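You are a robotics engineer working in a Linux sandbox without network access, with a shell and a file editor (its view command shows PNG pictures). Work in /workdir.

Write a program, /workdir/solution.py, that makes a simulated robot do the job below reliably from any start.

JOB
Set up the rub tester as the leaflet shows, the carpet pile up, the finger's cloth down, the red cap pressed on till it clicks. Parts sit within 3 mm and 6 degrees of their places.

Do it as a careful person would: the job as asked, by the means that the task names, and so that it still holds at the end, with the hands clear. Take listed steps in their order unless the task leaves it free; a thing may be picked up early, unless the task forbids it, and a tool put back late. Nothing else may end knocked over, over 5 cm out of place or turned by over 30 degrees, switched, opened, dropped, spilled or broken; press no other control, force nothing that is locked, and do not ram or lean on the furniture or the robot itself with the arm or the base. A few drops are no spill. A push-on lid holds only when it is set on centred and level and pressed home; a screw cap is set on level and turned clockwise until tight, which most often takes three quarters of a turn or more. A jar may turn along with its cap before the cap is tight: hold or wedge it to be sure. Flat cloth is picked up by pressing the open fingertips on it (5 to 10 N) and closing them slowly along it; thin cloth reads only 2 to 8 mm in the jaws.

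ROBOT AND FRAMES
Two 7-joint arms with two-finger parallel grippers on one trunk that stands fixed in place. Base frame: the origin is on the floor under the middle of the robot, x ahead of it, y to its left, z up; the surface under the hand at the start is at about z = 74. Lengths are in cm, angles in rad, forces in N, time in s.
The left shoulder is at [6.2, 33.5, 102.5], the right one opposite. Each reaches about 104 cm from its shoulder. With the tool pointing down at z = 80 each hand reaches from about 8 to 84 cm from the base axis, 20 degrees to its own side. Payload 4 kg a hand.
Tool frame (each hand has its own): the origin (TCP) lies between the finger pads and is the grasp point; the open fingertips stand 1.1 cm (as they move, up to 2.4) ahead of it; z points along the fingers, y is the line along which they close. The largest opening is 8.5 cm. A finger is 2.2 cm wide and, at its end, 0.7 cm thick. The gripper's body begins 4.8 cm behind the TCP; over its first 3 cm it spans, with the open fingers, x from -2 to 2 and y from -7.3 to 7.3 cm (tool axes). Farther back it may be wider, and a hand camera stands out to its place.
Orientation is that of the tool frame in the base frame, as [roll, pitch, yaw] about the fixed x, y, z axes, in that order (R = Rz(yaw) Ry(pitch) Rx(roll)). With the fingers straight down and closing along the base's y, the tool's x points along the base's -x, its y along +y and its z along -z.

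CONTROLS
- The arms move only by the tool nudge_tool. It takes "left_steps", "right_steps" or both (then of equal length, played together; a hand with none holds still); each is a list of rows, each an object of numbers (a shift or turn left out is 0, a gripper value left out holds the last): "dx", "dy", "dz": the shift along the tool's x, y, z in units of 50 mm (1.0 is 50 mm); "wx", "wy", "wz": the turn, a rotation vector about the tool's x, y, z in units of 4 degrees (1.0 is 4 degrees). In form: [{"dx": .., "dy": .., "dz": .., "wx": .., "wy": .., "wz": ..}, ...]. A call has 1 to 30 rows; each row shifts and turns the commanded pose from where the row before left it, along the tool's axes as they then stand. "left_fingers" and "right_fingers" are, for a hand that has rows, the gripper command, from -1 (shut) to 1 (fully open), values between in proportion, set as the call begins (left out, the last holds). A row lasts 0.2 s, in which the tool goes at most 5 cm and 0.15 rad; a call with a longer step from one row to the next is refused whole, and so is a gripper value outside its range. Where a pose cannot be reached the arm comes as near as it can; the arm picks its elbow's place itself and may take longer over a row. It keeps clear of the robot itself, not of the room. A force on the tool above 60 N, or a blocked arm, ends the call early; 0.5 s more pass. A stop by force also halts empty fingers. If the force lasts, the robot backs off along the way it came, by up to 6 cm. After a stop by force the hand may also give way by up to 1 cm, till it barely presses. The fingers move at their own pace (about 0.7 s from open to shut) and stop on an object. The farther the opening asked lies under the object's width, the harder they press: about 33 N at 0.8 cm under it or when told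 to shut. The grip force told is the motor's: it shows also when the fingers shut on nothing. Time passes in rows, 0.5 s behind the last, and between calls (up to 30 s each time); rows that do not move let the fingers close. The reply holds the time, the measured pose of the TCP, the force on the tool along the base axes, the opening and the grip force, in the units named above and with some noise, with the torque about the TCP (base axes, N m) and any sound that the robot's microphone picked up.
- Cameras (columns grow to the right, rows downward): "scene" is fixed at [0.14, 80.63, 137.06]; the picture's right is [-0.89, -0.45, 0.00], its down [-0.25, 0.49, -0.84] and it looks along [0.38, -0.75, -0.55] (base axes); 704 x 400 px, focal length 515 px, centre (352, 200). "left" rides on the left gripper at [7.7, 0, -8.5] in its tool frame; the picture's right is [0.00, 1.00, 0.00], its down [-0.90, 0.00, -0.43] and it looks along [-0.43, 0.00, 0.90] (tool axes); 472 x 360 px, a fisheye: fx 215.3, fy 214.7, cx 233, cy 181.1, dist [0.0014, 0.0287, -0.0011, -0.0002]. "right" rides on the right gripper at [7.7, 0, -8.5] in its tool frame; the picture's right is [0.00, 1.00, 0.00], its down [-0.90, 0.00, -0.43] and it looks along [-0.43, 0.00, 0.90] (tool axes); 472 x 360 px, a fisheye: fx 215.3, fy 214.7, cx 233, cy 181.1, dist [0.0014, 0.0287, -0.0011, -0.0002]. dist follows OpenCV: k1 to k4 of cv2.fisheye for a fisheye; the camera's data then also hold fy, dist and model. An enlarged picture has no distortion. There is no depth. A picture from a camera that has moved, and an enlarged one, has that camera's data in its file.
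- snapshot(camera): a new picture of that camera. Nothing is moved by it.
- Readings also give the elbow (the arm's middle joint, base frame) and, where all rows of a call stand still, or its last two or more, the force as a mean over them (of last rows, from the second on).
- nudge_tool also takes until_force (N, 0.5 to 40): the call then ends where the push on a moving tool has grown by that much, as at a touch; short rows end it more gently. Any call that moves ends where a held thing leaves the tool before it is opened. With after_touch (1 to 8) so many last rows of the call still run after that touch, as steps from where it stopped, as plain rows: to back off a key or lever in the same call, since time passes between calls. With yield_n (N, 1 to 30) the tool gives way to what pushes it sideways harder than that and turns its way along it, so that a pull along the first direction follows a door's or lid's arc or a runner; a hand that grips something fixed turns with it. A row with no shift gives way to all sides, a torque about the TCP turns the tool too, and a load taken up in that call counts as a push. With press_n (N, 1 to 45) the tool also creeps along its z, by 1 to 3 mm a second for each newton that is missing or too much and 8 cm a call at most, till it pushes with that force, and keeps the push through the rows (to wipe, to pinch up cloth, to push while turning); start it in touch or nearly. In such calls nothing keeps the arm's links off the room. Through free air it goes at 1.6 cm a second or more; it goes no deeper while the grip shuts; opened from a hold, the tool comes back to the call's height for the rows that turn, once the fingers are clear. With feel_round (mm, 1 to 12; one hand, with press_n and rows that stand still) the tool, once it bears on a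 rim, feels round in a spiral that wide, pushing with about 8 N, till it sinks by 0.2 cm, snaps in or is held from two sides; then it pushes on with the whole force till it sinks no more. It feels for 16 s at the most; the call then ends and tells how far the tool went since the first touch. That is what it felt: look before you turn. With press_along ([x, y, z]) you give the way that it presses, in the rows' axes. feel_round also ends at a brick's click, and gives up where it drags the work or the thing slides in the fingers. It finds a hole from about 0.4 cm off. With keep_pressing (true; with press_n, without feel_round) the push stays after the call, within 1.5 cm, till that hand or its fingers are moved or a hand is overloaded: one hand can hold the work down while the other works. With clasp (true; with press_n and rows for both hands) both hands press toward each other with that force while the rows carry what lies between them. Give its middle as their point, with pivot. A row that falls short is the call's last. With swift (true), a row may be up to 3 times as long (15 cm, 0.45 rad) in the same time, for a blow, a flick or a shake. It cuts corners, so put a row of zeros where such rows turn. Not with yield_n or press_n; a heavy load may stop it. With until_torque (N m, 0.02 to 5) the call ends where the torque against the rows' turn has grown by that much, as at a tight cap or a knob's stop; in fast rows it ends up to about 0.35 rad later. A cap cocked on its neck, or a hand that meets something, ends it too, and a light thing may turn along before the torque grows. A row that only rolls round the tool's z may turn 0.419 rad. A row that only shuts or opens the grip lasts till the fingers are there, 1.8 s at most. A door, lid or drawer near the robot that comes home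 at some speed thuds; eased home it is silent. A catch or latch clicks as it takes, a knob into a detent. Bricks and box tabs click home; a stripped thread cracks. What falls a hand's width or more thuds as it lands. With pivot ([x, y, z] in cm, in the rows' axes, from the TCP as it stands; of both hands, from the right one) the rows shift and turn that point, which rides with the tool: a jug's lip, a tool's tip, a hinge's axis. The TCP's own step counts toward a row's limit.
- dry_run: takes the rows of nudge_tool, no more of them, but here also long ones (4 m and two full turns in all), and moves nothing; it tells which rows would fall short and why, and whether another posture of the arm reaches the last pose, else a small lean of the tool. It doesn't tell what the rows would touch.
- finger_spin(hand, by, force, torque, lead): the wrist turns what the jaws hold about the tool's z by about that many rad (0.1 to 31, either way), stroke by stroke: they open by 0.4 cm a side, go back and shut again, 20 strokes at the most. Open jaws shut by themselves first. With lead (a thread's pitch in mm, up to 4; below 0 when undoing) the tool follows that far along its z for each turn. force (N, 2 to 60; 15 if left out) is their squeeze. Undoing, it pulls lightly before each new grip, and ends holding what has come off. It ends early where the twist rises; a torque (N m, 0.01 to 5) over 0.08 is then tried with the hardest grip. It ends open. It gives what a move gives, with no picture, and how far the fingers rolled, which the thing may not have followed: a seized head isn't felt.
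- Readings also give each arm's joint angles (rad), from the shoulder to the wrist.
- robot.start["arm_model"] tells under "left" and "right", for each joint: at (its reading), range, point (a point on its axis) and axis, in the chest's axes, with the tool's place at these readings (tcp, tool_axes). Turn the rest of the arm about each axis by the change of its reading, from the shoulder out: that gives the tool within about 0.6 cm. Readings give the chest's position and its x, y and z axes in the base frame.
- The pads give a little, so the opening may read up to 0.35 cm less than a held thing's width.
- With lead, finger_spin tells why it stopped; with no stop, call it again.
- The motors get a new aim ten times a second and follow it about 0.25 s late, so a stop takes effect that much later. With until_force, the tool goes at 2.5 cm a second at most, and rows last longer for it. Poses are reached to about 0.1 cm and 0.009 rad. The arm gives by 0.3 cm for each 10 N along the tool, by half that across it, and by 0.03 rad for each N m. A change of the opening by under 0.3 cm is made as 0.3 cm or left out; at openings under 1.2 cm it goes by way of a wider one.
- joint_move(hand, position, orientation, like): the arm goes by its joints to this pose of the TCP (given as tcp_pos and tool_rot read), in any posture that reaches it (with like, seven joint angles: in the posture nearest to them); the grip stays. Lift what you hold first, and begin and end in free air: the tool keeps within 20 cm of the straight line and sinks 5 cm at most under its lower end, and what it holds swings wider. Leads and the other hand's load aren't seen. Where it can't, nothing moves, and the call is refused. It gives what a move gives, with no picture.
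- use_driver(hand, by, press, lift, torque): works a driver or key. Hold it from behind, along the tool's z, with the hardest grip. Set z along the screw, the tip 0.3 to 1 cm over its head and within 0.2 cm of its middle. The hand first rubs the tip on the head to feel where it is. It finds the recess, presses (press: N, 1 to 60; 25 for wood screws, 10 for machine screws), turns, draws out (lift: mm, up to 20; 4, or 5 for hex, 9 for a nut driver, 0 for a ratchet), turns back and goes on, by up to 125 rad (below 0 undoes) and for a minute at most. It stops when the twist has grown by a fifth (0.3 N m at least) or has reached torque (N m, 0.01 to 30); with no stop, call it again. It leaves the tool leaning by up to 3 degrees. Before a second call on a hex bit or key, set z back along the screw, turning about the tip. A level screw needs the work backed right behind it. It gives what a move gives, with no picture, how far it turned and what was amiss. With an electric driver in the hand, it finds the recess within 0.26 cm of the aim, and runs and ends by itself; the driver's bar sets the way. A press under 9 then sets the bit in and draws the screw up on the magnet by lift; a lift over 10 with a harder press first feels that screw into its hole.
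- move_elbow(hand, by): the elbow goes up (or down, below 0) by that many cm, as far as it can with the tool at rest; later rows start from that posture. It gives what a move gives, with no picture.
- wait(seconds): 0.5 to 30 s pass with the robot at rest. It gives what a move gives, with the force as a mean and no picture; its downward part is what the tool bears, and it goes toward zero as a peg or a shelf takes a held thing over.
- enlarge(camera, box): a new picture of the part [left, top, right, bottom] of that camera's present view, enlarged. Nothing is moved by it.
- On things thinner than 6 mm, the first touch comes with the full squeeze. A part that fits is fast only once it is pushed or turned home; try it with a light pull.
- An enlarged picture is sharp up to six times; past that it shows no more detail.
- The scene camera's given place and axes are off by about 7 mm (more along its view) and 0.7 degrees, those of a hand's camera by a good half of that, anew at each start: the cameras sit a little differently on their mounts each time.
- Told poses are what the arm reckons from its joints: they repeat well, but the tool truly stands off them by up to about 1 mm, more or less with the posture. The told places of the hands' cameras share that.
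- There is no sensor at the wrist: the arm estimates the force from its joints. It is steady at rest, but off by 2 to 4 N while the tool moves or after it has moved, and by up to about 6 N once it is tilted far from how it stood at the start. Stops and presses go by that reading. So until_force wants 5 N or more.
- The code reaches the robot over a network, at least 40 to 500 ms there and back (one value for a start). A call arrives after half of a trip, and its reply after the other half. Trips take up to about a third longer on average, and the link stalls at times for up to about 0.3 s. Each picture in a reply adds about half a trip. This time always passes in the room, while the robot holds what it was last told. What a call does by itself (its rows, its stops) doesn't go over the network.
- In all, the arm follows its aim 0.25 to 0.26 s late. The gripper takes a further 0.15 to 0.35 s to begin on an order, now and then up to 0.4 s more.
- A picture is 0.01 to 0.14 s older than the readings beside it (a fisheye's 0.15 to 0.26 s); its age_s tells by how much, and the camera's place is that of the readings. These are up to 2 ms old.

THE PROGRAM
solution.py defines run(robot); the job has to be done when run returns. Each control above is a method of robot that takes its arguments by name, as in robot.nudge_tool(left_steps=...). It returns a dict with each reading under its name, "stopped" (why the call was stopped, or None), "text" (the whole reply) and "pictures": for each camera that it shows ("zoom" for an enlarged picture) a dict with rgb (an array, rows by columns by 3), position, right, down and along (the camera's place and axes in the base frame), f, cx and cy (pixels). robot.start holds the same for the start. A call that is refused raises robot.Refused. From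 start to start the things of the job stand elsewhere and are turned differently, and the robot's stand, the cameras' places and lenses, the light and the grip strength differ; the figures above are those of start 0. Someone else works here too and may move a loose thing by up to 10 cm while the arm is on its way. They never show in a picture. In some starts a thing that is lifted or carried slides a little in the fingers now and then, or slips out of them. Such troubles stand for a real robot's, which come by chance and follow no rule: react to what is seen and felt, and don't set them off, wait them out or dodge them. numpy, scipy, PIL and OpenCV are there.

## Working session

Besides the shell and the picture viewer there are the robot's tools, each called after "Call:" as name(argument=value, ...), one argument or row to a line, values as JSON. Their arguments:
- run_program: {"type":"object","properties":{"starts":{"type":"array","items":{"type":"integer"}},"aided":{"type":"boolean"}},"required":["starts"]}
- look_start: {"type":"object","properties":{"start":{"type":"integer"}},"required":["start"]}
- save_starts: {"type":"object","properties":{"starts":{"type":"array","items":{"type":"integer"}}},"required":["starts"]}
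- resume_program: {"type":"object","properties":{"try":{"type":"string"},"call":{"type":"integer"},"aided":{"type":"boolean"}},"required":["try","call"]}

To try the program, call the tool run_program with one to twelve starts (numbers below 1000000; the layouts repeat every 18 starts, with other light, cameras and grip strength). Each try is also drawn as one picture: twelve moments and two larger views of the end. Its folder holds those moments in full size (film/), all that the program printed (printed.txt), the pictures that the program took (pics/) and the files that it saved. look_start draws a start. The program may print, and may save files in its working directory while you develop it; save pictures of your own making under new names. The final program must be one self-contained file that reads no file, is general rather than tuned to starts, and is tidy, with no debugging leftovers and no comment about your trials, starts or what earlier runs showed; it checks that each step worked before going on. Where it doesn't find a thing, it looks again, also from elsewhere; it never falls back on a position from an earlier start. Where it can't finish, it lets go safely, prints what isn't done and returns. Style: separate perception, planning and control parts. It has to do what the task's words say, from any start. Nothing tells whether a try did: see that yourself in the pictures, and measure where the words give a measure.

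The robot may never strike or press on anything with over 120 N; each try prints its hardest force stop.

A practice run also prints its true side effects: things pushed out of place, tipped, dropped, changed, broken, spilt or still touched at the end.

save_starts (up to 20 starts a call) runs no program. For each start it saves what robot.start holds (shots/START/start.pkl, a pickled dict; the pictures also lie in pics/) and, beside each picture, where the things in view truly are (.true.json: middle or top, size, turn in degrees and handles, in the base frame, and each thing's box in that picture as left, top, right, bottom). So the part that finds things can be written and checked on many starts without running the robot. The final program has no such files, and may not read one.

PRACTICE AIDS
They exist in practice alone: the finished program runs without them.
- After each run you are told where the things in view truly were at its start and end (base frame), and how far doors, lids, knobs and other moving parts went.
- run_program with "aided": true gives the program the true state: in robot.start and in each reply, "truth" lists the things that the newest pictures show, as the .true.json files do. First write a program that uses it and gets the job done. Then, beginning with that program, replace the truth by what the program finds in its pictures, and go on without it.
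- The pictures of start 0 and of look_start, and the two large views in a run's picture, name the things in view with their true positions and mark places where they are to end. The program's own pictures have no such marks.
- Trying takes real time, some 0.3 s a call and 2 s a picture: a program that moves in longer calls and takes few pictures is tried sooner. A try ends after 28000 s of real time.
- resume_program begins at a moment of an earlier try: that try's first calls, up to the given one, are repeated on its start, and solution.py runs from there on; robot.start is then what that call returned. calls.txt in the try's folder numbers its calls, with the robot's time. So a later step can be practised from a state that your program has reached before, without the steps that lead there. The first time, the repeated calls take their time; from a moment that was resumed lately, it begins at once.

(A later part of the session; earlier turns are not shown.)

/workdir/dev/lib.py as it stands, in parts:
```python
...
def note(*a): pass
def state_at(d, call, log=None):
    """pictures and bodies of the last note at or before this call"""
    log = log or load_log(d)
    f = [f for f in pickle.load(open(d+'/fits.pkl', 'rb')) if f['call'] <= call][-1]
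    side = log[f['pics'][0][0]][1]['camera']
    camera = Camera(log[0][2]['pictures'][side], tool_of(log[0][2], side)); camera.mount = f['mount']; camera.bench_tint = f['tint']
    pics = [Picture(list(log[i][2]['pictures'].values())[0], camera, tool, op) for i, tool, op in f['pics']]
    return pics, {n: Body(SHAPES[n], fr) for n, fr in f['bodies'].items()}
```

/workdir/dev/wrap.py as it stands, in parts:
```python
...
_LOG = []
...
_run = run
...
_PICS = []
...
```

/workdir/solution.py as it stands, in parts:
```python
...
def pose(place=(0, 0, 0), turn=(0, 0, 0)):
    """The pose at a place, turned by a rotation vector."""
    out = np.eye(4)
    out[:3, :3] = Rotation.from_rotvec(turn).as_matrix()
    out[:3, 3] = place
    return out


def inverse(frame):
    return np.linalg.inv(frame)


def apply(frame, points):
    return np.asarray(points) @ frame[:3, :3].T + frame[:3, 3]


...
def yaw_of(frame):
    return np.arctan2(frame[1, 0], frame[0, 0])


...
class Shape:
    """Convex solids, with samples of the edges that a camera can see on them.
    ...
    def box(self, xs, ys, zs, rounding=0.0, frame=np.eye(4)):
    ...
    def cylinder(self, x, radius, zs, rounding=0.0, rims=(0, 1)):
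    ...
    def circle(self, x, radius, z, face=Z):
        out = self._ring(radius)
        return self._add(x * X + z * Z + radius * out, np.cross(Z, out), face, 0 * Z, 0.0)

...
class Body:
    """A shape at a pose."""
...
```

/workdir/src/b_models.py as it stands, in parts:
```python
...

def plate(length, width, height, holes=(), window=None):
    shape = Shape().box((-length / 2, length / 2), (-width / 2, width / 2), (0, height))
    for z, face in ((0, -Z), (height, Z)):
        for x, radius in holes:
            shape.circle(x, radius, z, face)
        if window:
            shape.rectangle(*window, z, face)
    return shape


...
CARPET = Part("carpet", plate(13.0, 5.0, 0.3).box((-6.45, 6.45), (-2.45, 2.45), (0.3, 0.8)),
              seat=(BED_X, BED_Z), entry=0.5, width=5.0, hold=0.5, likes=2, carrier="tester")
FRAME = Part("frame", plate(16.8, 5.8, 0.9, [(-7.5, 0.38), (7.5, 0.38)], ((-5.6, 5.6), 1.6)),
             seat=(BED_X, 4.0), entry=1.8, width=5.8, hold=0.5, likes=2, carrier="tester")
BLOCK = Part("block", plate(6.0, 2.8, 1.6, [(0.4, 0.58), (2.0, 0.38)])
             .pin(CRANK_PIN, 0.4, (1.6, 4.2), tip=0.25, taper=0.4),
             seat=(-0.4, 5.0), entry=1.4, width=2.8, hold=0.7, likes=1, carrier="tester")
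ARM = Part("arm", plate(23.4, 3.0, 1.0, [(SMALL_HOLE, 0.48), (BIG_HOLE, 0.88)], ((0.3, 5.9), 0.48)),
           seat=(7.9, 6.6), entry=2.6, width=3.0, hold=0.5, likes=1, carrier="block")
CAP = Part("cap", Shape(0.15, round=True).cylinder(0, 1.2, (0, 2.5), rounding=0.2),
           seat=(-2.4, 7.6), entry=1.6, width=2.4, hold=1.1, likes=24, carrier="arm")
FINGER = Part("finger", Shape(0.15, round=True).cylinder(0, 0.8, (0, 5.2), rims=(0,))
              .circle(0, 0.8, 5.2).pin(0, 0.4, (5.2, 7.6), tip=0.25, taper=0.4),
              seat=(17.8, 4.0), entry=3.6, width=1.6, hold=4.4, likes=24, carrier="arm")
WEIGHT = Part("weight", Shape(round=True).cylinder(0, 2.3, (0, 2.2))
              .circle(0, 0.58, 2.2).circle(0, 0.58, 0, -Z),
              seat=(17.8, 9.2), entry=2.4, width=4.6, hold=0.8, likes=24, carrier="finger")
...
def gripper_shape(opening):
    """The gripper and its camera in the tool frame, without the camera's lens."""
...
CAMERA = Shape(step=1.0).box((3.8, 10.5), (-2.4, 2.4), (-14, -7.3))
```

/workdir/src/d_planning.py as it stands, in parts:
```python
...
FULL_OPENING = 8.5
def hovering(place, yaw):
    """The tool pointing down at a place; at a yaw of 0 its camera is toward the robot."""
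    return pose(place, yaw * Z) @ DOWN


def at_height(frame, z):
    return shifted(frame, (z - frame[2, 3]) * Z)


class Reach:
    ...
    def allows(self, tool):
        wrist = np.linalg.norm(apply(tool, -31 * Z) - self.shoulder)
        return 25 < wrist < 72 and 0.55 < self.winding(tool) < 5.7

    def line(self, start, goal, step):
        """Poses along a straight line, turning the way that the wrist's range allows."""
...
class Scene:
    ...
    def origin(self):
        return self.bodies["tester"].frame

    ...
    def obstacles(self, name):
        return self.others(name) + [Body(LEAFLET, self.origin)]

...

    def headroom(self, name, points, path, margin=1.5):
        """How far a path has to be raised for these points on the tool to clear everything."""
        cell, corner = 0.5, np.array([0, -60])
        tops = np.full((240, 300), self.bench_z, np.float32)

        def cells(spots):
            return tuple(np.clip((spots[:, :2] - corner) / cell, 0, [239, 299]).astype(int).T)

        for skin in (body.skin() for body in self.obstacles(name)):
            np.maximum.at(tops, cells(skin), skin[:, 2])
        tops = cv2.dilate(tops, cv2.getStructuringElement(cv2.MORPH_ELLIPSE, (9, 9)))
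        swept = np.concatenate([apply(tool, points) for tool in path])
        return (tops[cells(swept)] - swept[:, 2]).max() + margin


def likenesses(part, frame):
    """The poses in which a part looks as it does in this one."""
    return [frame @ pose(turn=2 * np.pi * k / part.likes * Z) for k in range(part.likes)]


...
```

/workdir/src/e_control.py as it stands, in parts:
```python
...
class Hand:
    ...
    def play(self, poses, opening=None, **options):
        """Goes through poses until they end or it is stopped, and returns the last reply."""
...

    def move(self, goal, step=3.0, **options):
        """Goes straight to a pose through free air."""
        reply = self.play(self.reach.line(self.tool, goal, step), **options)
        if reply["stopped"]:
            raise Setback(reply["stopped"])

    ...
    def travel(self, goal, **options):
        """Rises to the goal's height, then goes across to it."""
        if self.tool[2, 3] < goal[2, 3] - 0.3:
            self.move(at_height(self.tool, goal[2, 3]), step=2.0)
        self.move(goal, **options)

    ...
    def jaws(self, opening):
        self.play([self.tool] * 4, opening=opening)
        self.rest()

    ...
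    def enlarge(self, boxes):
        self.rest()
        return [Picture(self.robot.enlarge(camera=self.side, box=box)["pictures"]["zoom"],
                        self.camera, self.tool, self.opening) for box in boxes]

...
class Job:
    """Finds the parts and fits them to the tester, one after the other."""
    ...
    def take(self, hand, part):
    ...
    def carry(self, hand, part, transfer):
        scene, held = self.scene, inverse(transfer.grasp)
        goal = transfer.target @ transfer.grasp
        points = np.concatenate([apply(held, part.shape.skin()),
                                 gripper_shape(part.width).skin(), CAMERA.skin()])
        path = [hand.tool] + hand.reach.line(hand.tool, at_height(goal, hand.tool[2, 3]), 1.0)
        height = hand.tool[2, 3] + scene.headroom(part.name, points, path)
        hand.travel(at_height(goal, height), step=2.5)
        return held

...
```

View /workdir/pics/a.png

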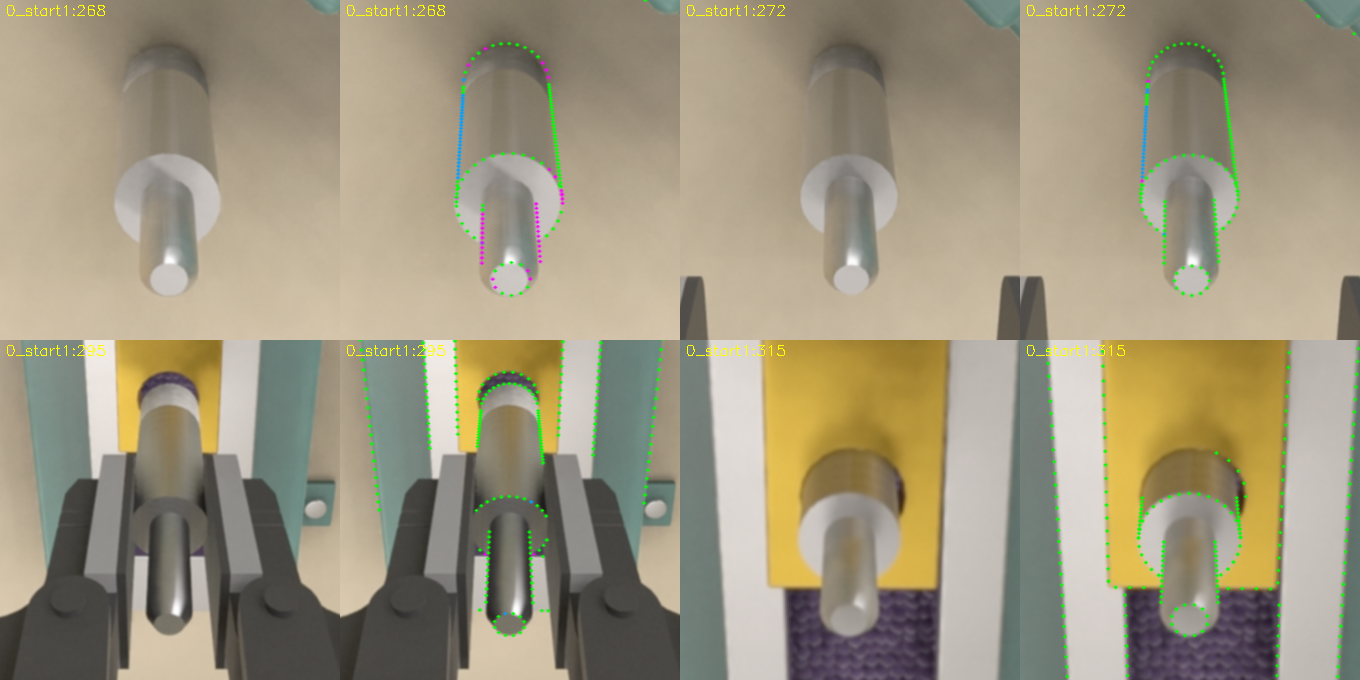

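```bash
cd /workdir && python3 - <<'E'
s=open('src/b_models.py').read()
s=s.replace('''def plate(length, width, height, holes=(), window=None):
    shape = Shape().box((-length / 2, length / 2), (-width / 2, width / 2), (0, height))
''','''def plate(length, width, height, holes=(), window=None):
    """A flat part as it shows, which is a little smaller for its bevelled edges."""
    ends = np.array([-1, 1])
    shape = Shape().box(ends * (length / 2 - 0.03), ends * (width / 2 - 0.03), (0, height))
''')
s=s.replace('''Shape(0.15, round=True).cylinder(0, 1.2, (0, 2.5), rounding=0.2),''','''Shape(0.15, round=True).cylinder(0, 1.2, (0, 2.3), rounding=0.04)
           .circle(0, 0.5, 0, -Z),''')
s=s.replace(".cylinder(0, 2.3, (0, 2.2))",".cylinder(0, 2.3, (0, 2.2), rounding=0.05)")
open('src/b_models.py','w').write(s)

s=open('src/d_planning.py').read()
a=s.index('    def headroom('); b=s.index('def likenesses')
s=s[:a]+'''    def passage(self, name, points, path, margin=1.5):
        """The path at the heights of a string drawn taut over all that these points pass."""
        cell, corner = 0.5, np.array([0, -60])
        tops = np.full((240, 300), self.bench_z + 0.5, np.float32)

        def cells(spots):
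            return tuple(np.clip((spots[:, :2] - corner) / cell, 0, [239, 299]).astype(int).T)

        for skin in (body.skin() for body in self.obstacles(name)):
            np.maximum.at(tops, cells(skin), skin[:, 2])
        tops = cv2.dilate(tops, cv2.getStructuringElement(cv2.MORPH_ELLIPSE, (11, 11)))
        needs = [tool[2, 3] + margin + (tops[cells(swept)] - swept[:, 2]).max()
                 for tool in path for swept in [apply(tool, points)]]
        index = np.arange(len(path))
        chords = [np.interp(index, (i, k), (needs[i], needs[k]), left=0, right=0)
                  for i, k in itertools.combinations(index, 2)]
        return list(map(at_height, path, np.max(chords, axis=0)))


'''+s[b:]
open('src/d_planning.py','w').write(s)

s=open('src/e_control.py').read()
s=s.replace('''    def move(self, goal, step=3.0, **options):
        """Goes straight to a pose through free air."""
        reply = self.play(self.reach.line(self.tool, goal, step), **options)
''','''    def move(self, *goals, step=3.0, **options):
        """Goes straight from pose to pose through free air."""
        reply = self.play([here for start, goal in zip((self.tool,) + goals, goals)
                           for here in self.reach.line(start, goal, step)], **options)
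''')
s=s.replace('''        path = [hand.tool] + hand.reach.line(hand.tool, at_height(goal, hand.tool[2, 3]), 1.0)
        height = hand.tool[2, 3] + scene.headroom(part.name, points, path)
        hand.travel(at_height(goal, height), step=2.5)
''','''        path = [hand.tool] + hand.reach.line(hand.tool, at_height(goal, hand.tool[2, 3]), 2.0)
        lifted, *onward = scene.passage(part.name, points, path)
        hand.move(lifted, step=1.5)
        hand.move(*onward, step=2.5)
''')
open('src/e_control.py','w').write(s)
E
cat > dev/h_dropdata.py <<'E'

_rng = np.random.default_rng(int(_time.time() * 1000) % 2**31)
def _install(self, part):
    hand, scene = self.left, self.scene
    try:
        transfer = self.take(hand, part)
        held = inverse(transfer.grasp); goal = transfer.target @ transfer.grasp
        points = np.concatenate([apply(held, part.shape.skin()), gripper_shape(part.width).skin(), CAMERA.skin()])
        path = [hand.tool] + hand.reach.line(hand.tool, at_height(goal, hand.tool[2, 3]), 2.0)
        path = scene.passage(part.name, points, path)
        k = int(np.clip(len(path) * _rng.uniform(0.35, 1.0), 2, len(path) - 1))
        hand.move(path[0], step=1.5)
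        if k > 3: hand.move(*path[1:k-2], step=2.5)
        hand.move(*path[max(1, k-2):k+1], step=2.5, opening=min(8.5, part.width + 1.5))
    except Setback as e:
        note('SETBACK', part.name, e)
    spot = hand.tool[:3, 3].copy()
    note('dropped', part.name, spot)
    hand.jaws(FULL_OPENING)
    scene.bodies.pop(part.name, None)
    y0 = yaw_of(scene.origin); first = len(_LOG)
    pics = []
    for yaw, dx in ((y0, -5), (y0 + np.pi, 3)):
        tool = hovering((spot[0] + dx, spot[1], scene.bench_z + 20), yaw)
        tool = tool @ pose(2 * X)
        if not hand.reach.allows(tool): tool[0, 3] -= 6 if tool[0, 3] > 45 else -6
        hand.travel(tool)
        pics += hand.enlarge([[50, 10, 270, 230], [196, 10, 416, 230]])
    _PICS[:] = pics
    note('views', part.name)
    t = [t for e in _LOG[first:] for t in e[2].get('truth', []) if part.name in t['name']]
    if t:
        t = t[-1]; note('truth', part.name, t['centre'], t['yaw'], t['tilt'], t['foot_top_z'], 'tester', scene.origin[:2, 3])
        h = t['foot_top_z']; scene.bodies['x' + part.name] = Body(Shape().box((-t['size'][0]/2, t['size'][0]/2), (-t['size'][1]/2, t['size'][1]/2), (0, h[1]-h[0])), pose(t['centre'][:2] + [h[0]], np.radians(t['yaw']) * Z)) if t['tilt'] < 45 else Body(Shape().box((-2, 2), (-2, 2), (0, h[1]-h[0])), pose(t['centre'][:2] + [h[0]]))
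Job.install = _install
E
cat > dev/build.sh <<'E'
#!/bin/bash
cd /workdir && cat src/*.py dev/wrap.py "$@" > solution.py && python3 -c "import solution"
E
sed -i "s/for n, fr in f\['bodies'\].items()}/for n, fr in f['bodies'].items() if n in SHAPES}/" dev/lib.py; dev/build.sh dev/h_dropdata.py
```

```text
(no output)
```

Call:
run_program(
  starts=[7,8,9,10,11,12,13,14],
  aided=true,
)

```text
start 7: the program crashed; ended at 212 s after 117 calls; force stops 0; side effects: none; picture: runs/011_start7/film.png
truly, at the start (base frame, cm): purple carpet specimen middle [56.5, -8.1, 74.5], turned -56.0 degrees; hold-down frame middle [40.2, -5.8, 74.4], turned 93.0 degrees; crank block middle [54.4, 39.0, 76.1], turned -22.0 degrees; rubbing arm middle [40.5, 22.4, 74.5], turned 105.0 degrees; rubbing finger middle [50.8, 30.6, 77.8], turned -55.0 degrees; blue ring weight middle [50.6, 10.5, 75.1], turned 149.0 degrees; red retaining cap middle [44.5, 39.9, 75.2], turned 178.0 degrees; green tube plug middle [38.6, -25.3, 74.7], turned 179.0 degrees; green tube plug middle [46.6, -25.3, 74.7], turned 179.0 degrees; yellow tube plug middle [54.6, -25.3, 74.7], turned 179.0 degrees
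truly, at the end (base frame, cm): purple carpet specimen middle [51.1, -6.5, 74.5], turned -57.0 degrees; hold-down frame middle [40.2, -5.8, 74.4], turned 93.0 degrees; crank block middle [54.2, 38.6, 76.1], turned -21.0 degrees; rubbing arm middle [40.5, 22.4, 74.5], turned 105.0 degrees; rubbing finger middle [50.8, 30.6, 77.8], turned -55.0 degrees; blue ring weight middle [50.6, 10.5, 75.1], turned 149.0 degrees; red retaining cap middle [44.5, 39.9, 75.2], turned 178.0 degrees; blue tube plug middle [42.6, -43.3, 74.7], turned 179.0 degrees; green tube plug middle [38.6, -25.3, 74.7], turned 179.0 degrees; blue tube plug middle [50.6, -43.3, 74.7], turned 179.0 degrees; green tube plug middle [46.6, -25.3, 74.7], turned 179.0 degrees; leaflet middle [89.8, 16.3, 87.3], turned -86.0 degrees; yellow tube plug middle [54.6, -25.3, 74.7], turned 179.0 degrees
Traceback (most recent call last):
  File "solution.py", line 1218, in run
    try: _run(robot)
         ~~~~^^^^^^^
  File "solution.py", line 1185, in run
    Job(robot).run()
    ~~~~~~~~~~~~~~^^
  File "solution.py", line 1001, in run
    self.install(part)
    ~~~~~~~~~~~~^^^^^^
  File "solution.py", line 1252, in _install
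    transfer = self.take(hand, part)
  File "solution.py", line 1131, in take
    transfer = plan_transfer(scene, hand.reach, part, [scene.seat_of(part)])
                                                       ~~~~~~~~~~~~~^^^^^^
  File "solution.py", line 785, in seat_of
    seat, carrier = self.place_of(part), self.bodies[part.carrier].frame
                                         ~~~~~~~~~~~^^^^^^^^^^^^^^
KeyError: 'block'

start 8: the program crashed; ended at 171 s after 120 calls; force stops 0; side effects: none; picture: runs/011_start8/film.png
truly, at the start (base frame, cm): purple carpet specimen middle [47.7, -1.4, 74.5], turned -114.0 degrees; hold-down frame middle [36.6, 0.1, 74.4], turned -80.0 degrees; crank block middle [52.4, 39.2, 76.1], turned -26.0 degrees; rubbing arm middle [35.8, 29.1, 74.5], turned 93.0 degrees; rubbing finger middle [45.2, 28.8, 77.8], turned -125.0 degrees; blue ring weight middle [50.2, 16.0, 75.1], turned -134.0 degrees; red retaining cap middle [44.1, 15.0, 75.2], turned -172.0 degrees; green tube plug middle [33.6, -25.3, 74.7], turned 179.0 degrees; green tube plug middle [41.6, -25.3, 74.7], turned 179.0 degrees; yellow tube plug middle [49.6, -25.3, 74.7], turned 179.0 degrees
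truly, at the end (base frame, cm): purple carpet specimen middle [50.9, 3.8, 75.9], turned -90.0 degrees; hold-down frame middle [38.4, 5.2, 74.4], turned -85.0 degrees; crank block middle [63.5, 35.1, 75.4], turned -36.0 degrees; rubbing arm middle [35.8, 29.1, 74.5], turned 93.0 degrees; rubbing finger middle [45.2, 28.8, 77.8], turned -125.0 degrees; blue ring weight middle [50.2, 16.0, 75.1], turned -134.0 degrees; red retaining cap middle [44.1, 15.0, 75.2], turned -172.0 degrees; leaflet middle [79.7, 4.3, 87.3], turned -109.0 degrees; blue tube plug middle [37.6, -43.3, 74.7], turned 179.0 degrees; blue tube plug middle [45.6, -43.3, 74.7], turned 179.0 degrees; green tube plug middle [33.6, -25.3, 74.7], turned 179.0 degrees; green tube plug middle [41.6, -25.3, 74.7], turned 179.0 degrees; yellow tube plug middle [49.6, -25.3, 74.7], turned 179.0 degrees
Traceback (most recent call last):
  File "solution.py", line 1218, in run
    try: _run(robot)
         ~~~~^^^^^^^
  File "solution.py", line 1185, in run
    Job(robot).run()
    ~~~~~~~~~~~~~~^^
  File "solution.py", line 1001, in run
    self.install(part)
    ~~~~~~~~~~~~^^^^^^
  File "solution.py", line 1252, in _install
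    transfer = self.take(hand, part)
  File "solution.py", line 1131, in take
    transfer = plan_transfer(scene, hand.reach, part, [scene.seat_of(part)])
                                                       ~~~~~~~~~~~~~^^^^^^
  File "solution.py", line 785, in seat_of
    seat, carrier = self.place_of(part), self.bodies[part.carrier].frame
                                         ~~~~~~~~~~~^^^^^^^^^^^^^^
KeyError: 'block'

start 9: the program crashed; ended at 182 s after 116 calls; force stops 0; side effects: none; picture: runs/011_start9/film.png
truly, at the start (base frame, cm): purple carpet specimen middle [54.6, -0.3, 74.5], turned -93.0 degrees; hold-down frame middle [44.0, -12.1, 74.4], turned -105.0 degrees; crank block middle [54.1, 43.1, 76.1], turned 42.0 degrees; rubbing arm middle [47.5, 19.8, 74.5], turned -81.0 degrees; rubbing finger middle [59.5, 12.2, 77.8], turned -76.0 degrees; blue ring weight middle [56.4, 32.1, 75.1], turned -60.0 degrees; red retaining cap middle [45.2, 0.5, 75.2], turned -3.0 degrees; green tube plug middle [43.6, -25.3, 74.7], turned 179.0 degrees; green tube plug middle [51.6, -25.3, 74.7], turned 179.0 degrees; yellow tube plug middle [59.6, -25.3, 74.7], turned 179.0 degrees
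truly, at the end (base frame, cm): purple carpet specimen middle [59.2, 2.0, 74.5], turned -92.0 degrees; hold-down frame middle [56.6, -2.5, 75.3], turned -95.0 degrees; crank block middle [58.5, 42.9, 76.1], turned 26.0 degrees; rubbing arm middle [47.5, 19.8, 74.5], turned -81.0 degrees; rubbing finger middle [59.5, 12.2, 77.8], turned -76.0 degrees; blue ring weight middle [61.2, 39.3, 75.1], turned -46.0 degrees; red retaining cap middle [45.2, 0.5, 75.2], turned -3.0 degrees; leaflet middle [88.1, 8.9, 87.3], turned -88.0 degrees; blue tube plug middle [47.6, -43.3, 74.7], turned 179.0 degrees; green tube plug middle [43.6, -25.3, 74.7], turned 179.0 degrees; green tube plug middle [51.6, -25.3, 74.7], turned 179.0 degrees; blue tube plug middle [55.6, -43.3, 74.7], turned 179.0 degrees; yellow tube plug middle [59.6, -25.3, 74.7], turned 179.0 degrees
Traceback (most recent call last):
  File "solution.py", line 1218, in run
    try: _run(robot)
         ~~~~^^^^^^^
  File "solution.py", line 1185, in run
    Job(robot).run()
    ~~~~~~~~~~~~~~^^
  File "solution.py", line 1001, in run
    self.install(part)
    ~~~~~~~~~~~~^^^^^^
  File "solution.py", line 1252, in _install
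    transfer = self.take(hand, part)
  File "solution.py", line 1131, in take
    transfer = plan_transfer(scene, hand.reach, part, [scene.seat_of(part)])
                                                       ~~~~~~~~~~~~~^^^^^^
  File "solution.py", line 785, in seat_of
    seat, carrier = self.place_of(part), self.bodies[part.carrier].frame
                                         ~~~~~~~~~~~^^^^^^^^^^^^^^
KeyError: 'block'

start 10: the program crashed; ended at 198 s after 130 calls; force stops 0; side effects: none; picture: runs/011_start10/film.png
truly, at the start (base frame, cm): purple carpet specimen middle [55.1, -10.6, 74.5], turned 14.0 degrees; hold-down frame middle [36.2, -4.2, 74.4], turned -95.0 degrees; crank block middle [42.4, 27.2, 76.1], turned 124.0 degrees; rubbing arm middle [34.3, 21.6, 74.5], turned -101.0 degrees; rubbing finger middle [41.3, 21.1, 77.8], turned -64.0 degrees; blue ring weight middle [49.4, 8.5, 75.1], turned 12.0 degrees; red retaining cap middle [54.1, 41.0, 75.2], turned -85.0 degrees; green tube plug middle [33.6, -25.3, 74.7], turned 179.0 degrees; green tube plug middle [41.6, -25.3, 74.7], turned 179.0 degrees; yellow tube plug middle [49.6, -25.3, 74.7], turned 179.0 degrees
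truly, at the end (base frame, cm): purple carpet specimen middle [56.6, -0.1, 79.1], turned 63.0 degrees; hold-down frame middle [43.6, -0.4, 74.4], turned -95.0 degrees; crank block middle [44.0, 26.9, 76.1], turned 134.0 degrees; rubbing arm middle [34.3, 21.6, 74.5], turned -101.0 degrees; rubbing finger middle [41.3, 21.1, 77.8], turned -64.0 degrees; blue ring weight middle [49.4, 8.5, 75.1], turned 12.0 degrees; red retaining cap middle [54.1, 41.0, 75.2], turned -85.0 degrees; leaflet middle [77.1, 10.4, 87.3], turned -94.0 degrees; blue tube plug middle [37.6, -43.3, 74.7], turned 179.0 degrees; blue tube plug middle [45.6, -43.3, 74.7], turned 179.0 degrees; green tube plug middle [33.6, -25.3, 74.7], turned 179.0 degrees; green tube plug middle [41.6, -25.3, 74.7], turned 179.0 degrees; yellow tube plug middle [49.6, -25.3, 74.7], turned 179.0 degrees
Traceback (most recent call last):
  File "solution.py", line 1218, in run
    try: _run(robot)
         ~~~~^^^^^^^
  File "solution.py", line 1185, in run
    Job(robot).run()
    ~~~~~~~~~~~~~~^^
  File "solution.py", line 1001, in run
    self.install(part)
    ~~~~~~~~~~~~^^^^^^
  File "solution.py", line 1252, in _install
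    transfer = self.take(hand, part)
  File "solution.py", line 1131, in take
    transfer = plan_transfer(scene, hand.reach, part, [scene.seat_of(part)])
                                                       ~~~~~~~~~~~~~^^^^^^
  File "solution.py", line 785, in seat_of
    seat, carrier = self.place_of(part), self.bodies[part.carrier].frame
                                         ~~~~~~~~~~~^^^^^^^^^^^^^^
KeyError: 'block'

start 11: the program crashed; ended at 188 s after 132 calls; force stops 0; side effects: none; picture: runs/011_start11/film.png
truly, at the start (base frame, cm): purple carpet specimen middle [53.5, -3.9, 74.5], turned 91.0 degrees; hold-down frame middle [42.9, -1.0, 74.4], turned -88.0 degrees; crank block middle [48.4, 25.9, 76.1], turned 41.0 degrees; rubbing arm middle [48.3, 43.2, 74.5], turned 72.0 degrees; rubbing finger middle [54.3, 23.6, 77.8], turned -86.0 degrees; blue ring weight middle [54.7, 14.3, 75.1], turned 48.0 degrees; red retaining cap middle [48.2, 14.0, 75.2], turned -120.0 degrees; green tube plug middle [43.6, -25.3, 74.7], turned 179.0 degrees; green tube plug middle [51.6, -25.3, 74.7], turned 179.0 degrees
truly, at the end (base frame, cm): purple carpet specimen middle [57.0, -1.5, 74.5], turned 91.0 degrees; hold-down frame middle [59.4, 4.5, 75.2], turned -87.0 degrees; crank block middle [57.9, 26.6, 76.1], turned 151.0 degrees; rubbing arm middle [48.3, 43.2, 74.5], turned 72.0 degrees; rubbing finger middle [54.3, 23.6, 77.8], turned -86.0 degrees; blue ring weight middle [54.6, 14.4, 75.1], turned 48.0 degrees; red retaining cap middle [48.2, 14.0, 75.2], turned -120.0 degrees; leaflet middle [90.9, 16.4, 87.3], turned -91.0 degrees; blue tube plug middle [47.6, -43.3, 74.7], turned 179.0 degrees; green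 tube plug middle [43.6, -25.3, 74.7], turned 179.0 degrees; green tube plug middle [51.6, -25.3, 74.7], turned 179.0 degrees; blue tube plug middle [55.6, -43.3, 74.7], turned 179.0 degrees; yellow tube plug middle [59.6, -25.3, 74.7], turned 179.0 degrees
Traceback (most recent call last):
  File "solution.py", line 1218, in run
    try: _run(robot)
         ~~~~^^^^^^^
  File "solution.py", line 1185, in run
    Job(robot).run()
    ~~~~~~~~~~~~~~^^
  File "solution.py", line 1001, in run
    self.install(part)
    ~~~~~~~~~~~~^^^^^^
  File "solution.py", line 1252, in _install
    transfer = self.take(hand, part)
  File "solution.py", line 1131, in take
    transfer = plan_transfer(scene, hand.reach, part, [scene.seat_of(part)])
                                                       ~~~~~~~~~~~~~^^^^^^
  File "solution.py", line 785, in seat_of
    seat, carrier = self.place_of(part), self.bodies[part.carrier].frame
                                         ~~~~~~~~~~~^^^^^^^^^^^^^^
KeyError: 'block'

start 12: the program crashed; ended at 187 s after 108 calls; force stops 0; side effects: none; picture: runs/011_start12/film.png
truly, at the start (base frame, cm): purple carpet specimen middle [48.3, -11.4, 74.5], turned -44.0 degrees; hold-down frame middle [34.9, -10.9, 74.4], turned 88.0 degrees; crank block middle [43.5, 41.9, 76.1], turned 57.0 degrees; rubbing arm middle [31.6, 33.2, 74.5], turned 93.0 degrees; rubbing finger middle [43.9, 26.0, 77.8], turned -74.0 degrees; blue ring weight middle [42.5, 7.2, 75.1], turned 53.0 degrees; red retaining cap middle [32.8, 13.7, 75.2], turned 125.0 degrees; green tube plug middle [36.6, -25.3, 74.7], turned 179.0 degrees; yellow tube plug middle [44.6, -25.3, 74.7], turned 179.0 degrees; green tube plug middle [28.6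, -25.3, 74.7], turned 179.0 degrees; leaflet middle [74.3, 7.9, 87.3], turned -105.0 degrees
truly, at the end (base frame, cm): purple carpet specimen middle [51.0, -6.0, 74.5], turned 1.0 degrees; hold-down frame middle [41.9, -4.9, 75.0], turned 89.0 degrees; crank block middle [51.5, 39.3, 76.1], turned 84.0 degrees; rubbing arm middle [31.6, 33.2, 74.5], turned 93.0 degrees; rubbing finger middle [43.9, 26.0, 77.8], turned -74.0 degrees; blue ring weight middle [42.5, 7.2, 75.1], turned 53.0 degrees; red retaining cap middle [32.8, 13.7, 75.2], turned 125.0 degrees; blue tube plug middle [32.6, -43.3, 74.7], turned 179.0 degrees; blue tube plug middle [40.6, -43.3, 74.7], turned 179.0 degrees; green tube plug middle [36.6, -25.3, 74.7], turned 179.0 degrees; green tube plug middle [28.6, -25.3, 74.7], turned 179.0 degrees; yellow tube plug middle [44.6, -25.3, 74.7], turned 179.0 degrees; leaflet middle [74.3, 7.9, 87.3], turned -105.0 degrees
Traceback (most recent call last):
  File "solution.py", line 1218, in run
    try: _run(robot)
         ~~~~^^^^^^^
  File "solution.py", line 1185, in run
    Job(robot).run()
    ~~~~~~~~~~~~~~^^
  File "solution.py", line 1001, in run
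    self.install(part)
    ~~~~~~~~~~~~^^^^^^
  File "solution.py", line 1252, in _install
    transfer = self.take(hand, part)
  File "solution.py", line 1131, in take
    transfer = plan_transfer(scene, hand.reach, part, [scene.seat_of(part)])
                                                       ~~~~~~~~~~~~~^^^^^^
  File "solution.py", line 785, in seat_of
    seat, carrier = self.place_of(part), self.bodies[part.carrier].frame
                                         ~~~~~~~~~~~^^^^^^^^^^^^^^
KeyError: 'block'

start 13: the program crashed; ended at 190 s after 109 calls; force stops 0; side effects: none; picture: runs/011_start13/film.png
truly, at the start (base frame, cm): purple carpet specimen middle [46.4, 0.9, 74.5], turned -117.0 degrees; hold-down frame middle [35.5, 5.9, 74.4], turned -82.0 degrees; crank block middle [44.3, 43.6, 76.1], turned 80.0 degrees; rubbing arm middle [34.2, 28.4, 74.5], turned -84.0 degrees; rubbing finger middle [49.6, 30.9, 77.8], turned -100.0 degrees; blue ring weight middle [44.0, 16.2, 75.1], turned -18.0 degrees; red retaining cap middle [43.2, 27.6, 75.2], turned -117.0 degrees; green tube plug middle [33.6, -20.3, 74.7], turned 179.0 degrees; green tube plug middle [41.6, -20.3, 74.7], turned 179.0 degrees; yellow tube plug middle [49.6, -20.3, 74.7], turned 179.0 degrees
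truly, at the end (base frame, cm): purple carpet specimen middle [56.0, 9.8, 78.0], turned -96.0 degrees; hold-down frame middle [35.5, 5.9, 74.4], turned -82.0 degrees; crank block middle [45.0, 35.1, 75.4], turned 146.0 degrees; rubbing arm middle [34.2, 28.4, 74.5], turned -84.0 degrees; rubbing finger middle [49.6, 30.9, 77.8], turned -100.0 degrees; blue ring weight middle [44.0, 16.2, 75.1], turned -18.0 degrees; red retaining cap middle [43.2, 27.6, 75.2], turned -117.0 degrees; leaflet middle [83.5, 23.8, 87.3], turned -96.0 degrees; blue tube plug middle [37.6, -38.3, 74.7], turned 179.0 degrees; blue tube plug middle [45.6, -38.3, 74.7], turned 179.0 degrees; green tube plug middle [33.6, -20.3, 74.7], turned 179.0 degrees; green tube plug middle [41.6, -20.3, 74.7], turned 179.0 degrees; yellow tube plug middle [49.6, -20.3, 74.7], turned 179.0 degrees
Traceback (most recent call last):
  File "solution.py", line 1218, in run
    try: _run(robot)
         ~~~~^^^^^^^
  File "solution.py", line 1185, in run
    Job(robot).run()
    ~~~~~~~~~~~~~~^^
  File "solution.py", line 1001, in run
    self.install(part)
    ~~~~~~~~~~~~^^^^^^
  File "solution.py", line 1252, in _install
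    transfer = self.take(hand, part)
  File "solution.py", line 1131, in take
    transfer = plan_transfer(scene, hand.reach, part, [scene.seat_of(part)])
                                                       ~~~~~~~~~~~~~^^^^^^
  File "solution.py", line 785, in seat_of
    seat, carrier = self.place_of(part), self.bodies[part.carrier].frame
                                         ~~~~~~~~~~~^^^^^^^^^^^^^^
KeyError: 'block'

start 14: the program crashed; ended at 180 s after 106 calls; force stops 0; side effects: none; picture: runs/011_start14/film.png
truly, at the start (base frame, cm): purple carpet specimen middle [56.3, -7.8, 74.5], turned -104.0 degrees; hold-down frame middle [42.1, -0.9, 74.4], turned -88.0 degrees; crank block middle [49.8, 46.4, 76.1], turned -39.0 degrees; rubbing arm middle [40.8, 38.3, 74.5], turned 85.0 degrees; rubbing finger middle [53.0, 26.3, 77.8], turned -128.0 degrees; blue ring weight middle [57.9, 41.1, 75.1], turned -167.0 degrees; red retaining cap middle [47.3, 22.1, 75.2], turned -113.0 degrees; green tube plug middle [38.6, -20.3, 74.7], turned 179.0 degrees; green tube plug middle [46.6, -20.3, 74.7], turned 179.0 degrees; yellow tube plug middle [54.6, -20.3, 74.7], turned 179.0 degrees
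truly, at the end (base frame, cm): purple carpet specimen middle [61.2, 7.4, 78.0], turned -99.0 degrees; hold-down frame middle [49.7, 4.1, 74.4], turned -92.0 degrees; crank block middle [49.9, 41.1, 76.1], turned -38.0 degrees; rubbing arm middle [40.8, 38.3, 74.5], turned 85.0 degrees; rubbing finger middle [53.0, 26.3, 77.8], turned -128.0 degrees; blue ring weight middle [57.9, 41.1, 75.1], turned -167.0 degrees; red retaining cap middle [47.3, 22.1, 75.2], turned -113.0 degrees; blue tube plug middle [42.6, -38.3, 74.7], turned 179.0 degrees; blue tube plug middle [50.6, -38.3, 74.7], turned 179.0 degrees; green tube plug middle [38.6, -20.3, 74.7], turned 179.0 degrees; green tube plug middle [46.6, -20.3, 74.7], turned 179.0 degrees; yellow tube plug middle [54.6, -20.3, 74.7], turned 179.0 degrees; leaflet middle [85.1, 15.4, 87.3], turned -96.0 degrees
Traceback (most recent call last):
  File "solution.py", line 1218, in run
    try: _run(robot)
         ~~~~^^^^^^^
  File "solution.py", line 1185, in run
    Job(robot).run()
    ~~~~~~~~~~~~~~^^
  File "solution.py", line 1001, in run
    self.install(part)
    ~~~~~~~~~~~~^^^^^^
  File "solution.py", line 1252, in _install
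    transfer = self.take(hand, part)
  File "solution.py", line 1131, in take
    transfer = plan_transfer(scene, hand.reach, part, [scene.seat_of(part)])
                                                       ~~~~~~~~~~~~~^^^^^^
  File "solution.py", line 785, in seat_of
    seat, carrier = self.place_of(part), self.bodies[part.carrier].frame
                                         ~~~~~~~~~~~^^^^^^^^^^^^^^
KeyError: 'block'
```

```bash
cd /workdir; for d in runs/011_*; do echo == $d; grep -E 'SETBACK|truth' $d/notes.txt | cut -c1-130; done
```

```text
== runs/011_start10
#63 truth carpet [56.6, -0.1, 79.1] 63.00 33 [76.8, 81.5] tester [58.45 27.02]
#97 truth frame [43.6, -0.4, 74.4] -95.00 0 [74.0, 74.9] tester [58.45 27.02]
#119 SETBACK block stopped in row 4 (left hand): the held thing left the tool; the commanded pose is now the measured one
#130 truth block [44.0, 26.9, 76.1] 134.00 0 [74.0, 78.2] tester [58.45 27.02]
== runs/011_start11
#51 SETBACK carpet stopped in row 5 (left hand): the held thing left the tool; the commanded pose is now the measured one
#63 truth carpet [57.0, -1.4, 74.5] 91.00 0 [74.0, 75.0] tester [68.51 27.11]
#99 truth frame [59.4, 4.5, 75.2] -87.00 171 [74.0, 76.4] tester [68.51 27.11]
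#132 truth block [57.9, 26.6, 76.1] 151.00 0 [74.0, 78.2] tester [68.51 27.11]
== runs/011_start12
#59 truth carpet [50.4, -5.9, 74.5] 1.00 0 [74.0, 75.0] tester [53.49 27.01]
#89 truth frame [41.9, -4.9, 75.0] 89.00 10 [74.0, 75.9] tester [53.49 27.01]
#97 SETBACK block the block isn't where it was seen
#108 truth block [51.5, 39.3, 76.1] 84.00 0 [74.0, 78.2] tester [53.49 27.01]
== runs/011_start13
#63 truth carpet [56.0, 9.8, 78.0] -96.00 0 [77.5, 78.5] tester [58.50 32.03]
#63 SETBACK frame no grasp on the frame
#75 truth frame [35.5, 5.9, 74.4] -82.00 0 [74.0, 74.9] tester [58.50 32.03]
#109 truth block [45.0, 35.1, 75.4] 146.00 90 [74.0, 76.8] tester [58.50 32.03]
== runs/011_start14
#57 truth carpet [61.2, 7.4, 78.0] -99.00 4 [77.0, 78.9] tester [63.48 32.06]
#87 truth frame [49.7, 4.1, 74.4] -92.00 0 [74.0, 74.9] tester [63.48 32.06]
#95 SETBACK block the block isn't where it was seen
#106 truth block [49.9, 41.1, 76.1] -38.00 0 [74.0, 78.2] tester [63.48 32.06]
== runs/011_start7
#37 SETBACK carpet the carpet isn't where it was seen
#48 truth carpet [51.1, -6.5, 74.5] -57.00 0 [74.0, 75.0] tester [63.46 26.88]
#69 SETBACK frame stopped in row 1 (left hand): the held thing left the tool; the commanded pose is now the measured one
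#82 truth frame [40.2, -5.8, 74.4] 93.00 0 [74.0, 74.9] tester [63.46 26.88]
#106 SETBACK block stopped in row 2 (left hand): the held thing left the tool; the commanded pose is now the measured one
#117 truth block [54.2, 38.6, 76.1] -21.00 0 [74.0, 78.2] tester [63.46 26.88]
== runs/011_start8
#64 truth carpet [50.9, 3.8, 75.9] -90.00 38 [74.0, 77.9] tester [58.50 27.04]
#72 SETBACK frame the frame isn't where it was seen
#85 truth frame [38.4, 5.2, 74.4] -85.00 0 [74.0, 74.9] tester [58.50 27.04]
#120 truth block [63.5, 35.1, 75.4] -36.00 90 [74.0, 76.8] tester [58.50 27.04]
== runs/011_start9
#56 truth carpet [59.2, 1.9, 74.5] -92.00 0 [74.0, 75.0] tester [68.50 27.03]
#83 truth frame [56.6, -2.5, 75.3] -95.00 9 [74.0, 76.5] tester [68.50 27.03]
#116 truth block [58.5, 42.9, 76.1] 26.00 0 [74.0, 78.2] tester [68.50 27.03]
```

```bash
cd /workdir && python3 - <<'E'
s=open('dev/wrap.py').read()
s=s.replace('''    try: _run(robot)
    finally:''','''    try: _run(robot)
    except Exception:
        import traceback; note('CRASH', traceback.format_exc()[-900:]); print('CRASH')
    finally:''')
open('dev/wrap.py','w').write(s)
s=open('dev/h_dropdata.py').read()
s=s.replace('''    hand, scene = self.left, self.scene
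    try:''','''    hand, scene = self.left, self.scene
    scene.seat_of = scene.place_of
    if part in (CARPET, FRAME, BLOCK): return
    try:''')
s=s.replace("_rng.uniform(0.35, 1.0)","_rng.uniform(0.45, 1.0)")
s+='''
PARTS = CARPET, FRAME, BLOCK, FINGER, CAP, WEIGHT, ARM
'''
open('dev/h_dropdata.py','w').write(s)
E
dev/build.sh dev/h_dropdata.py
```

```text
(no output)
```

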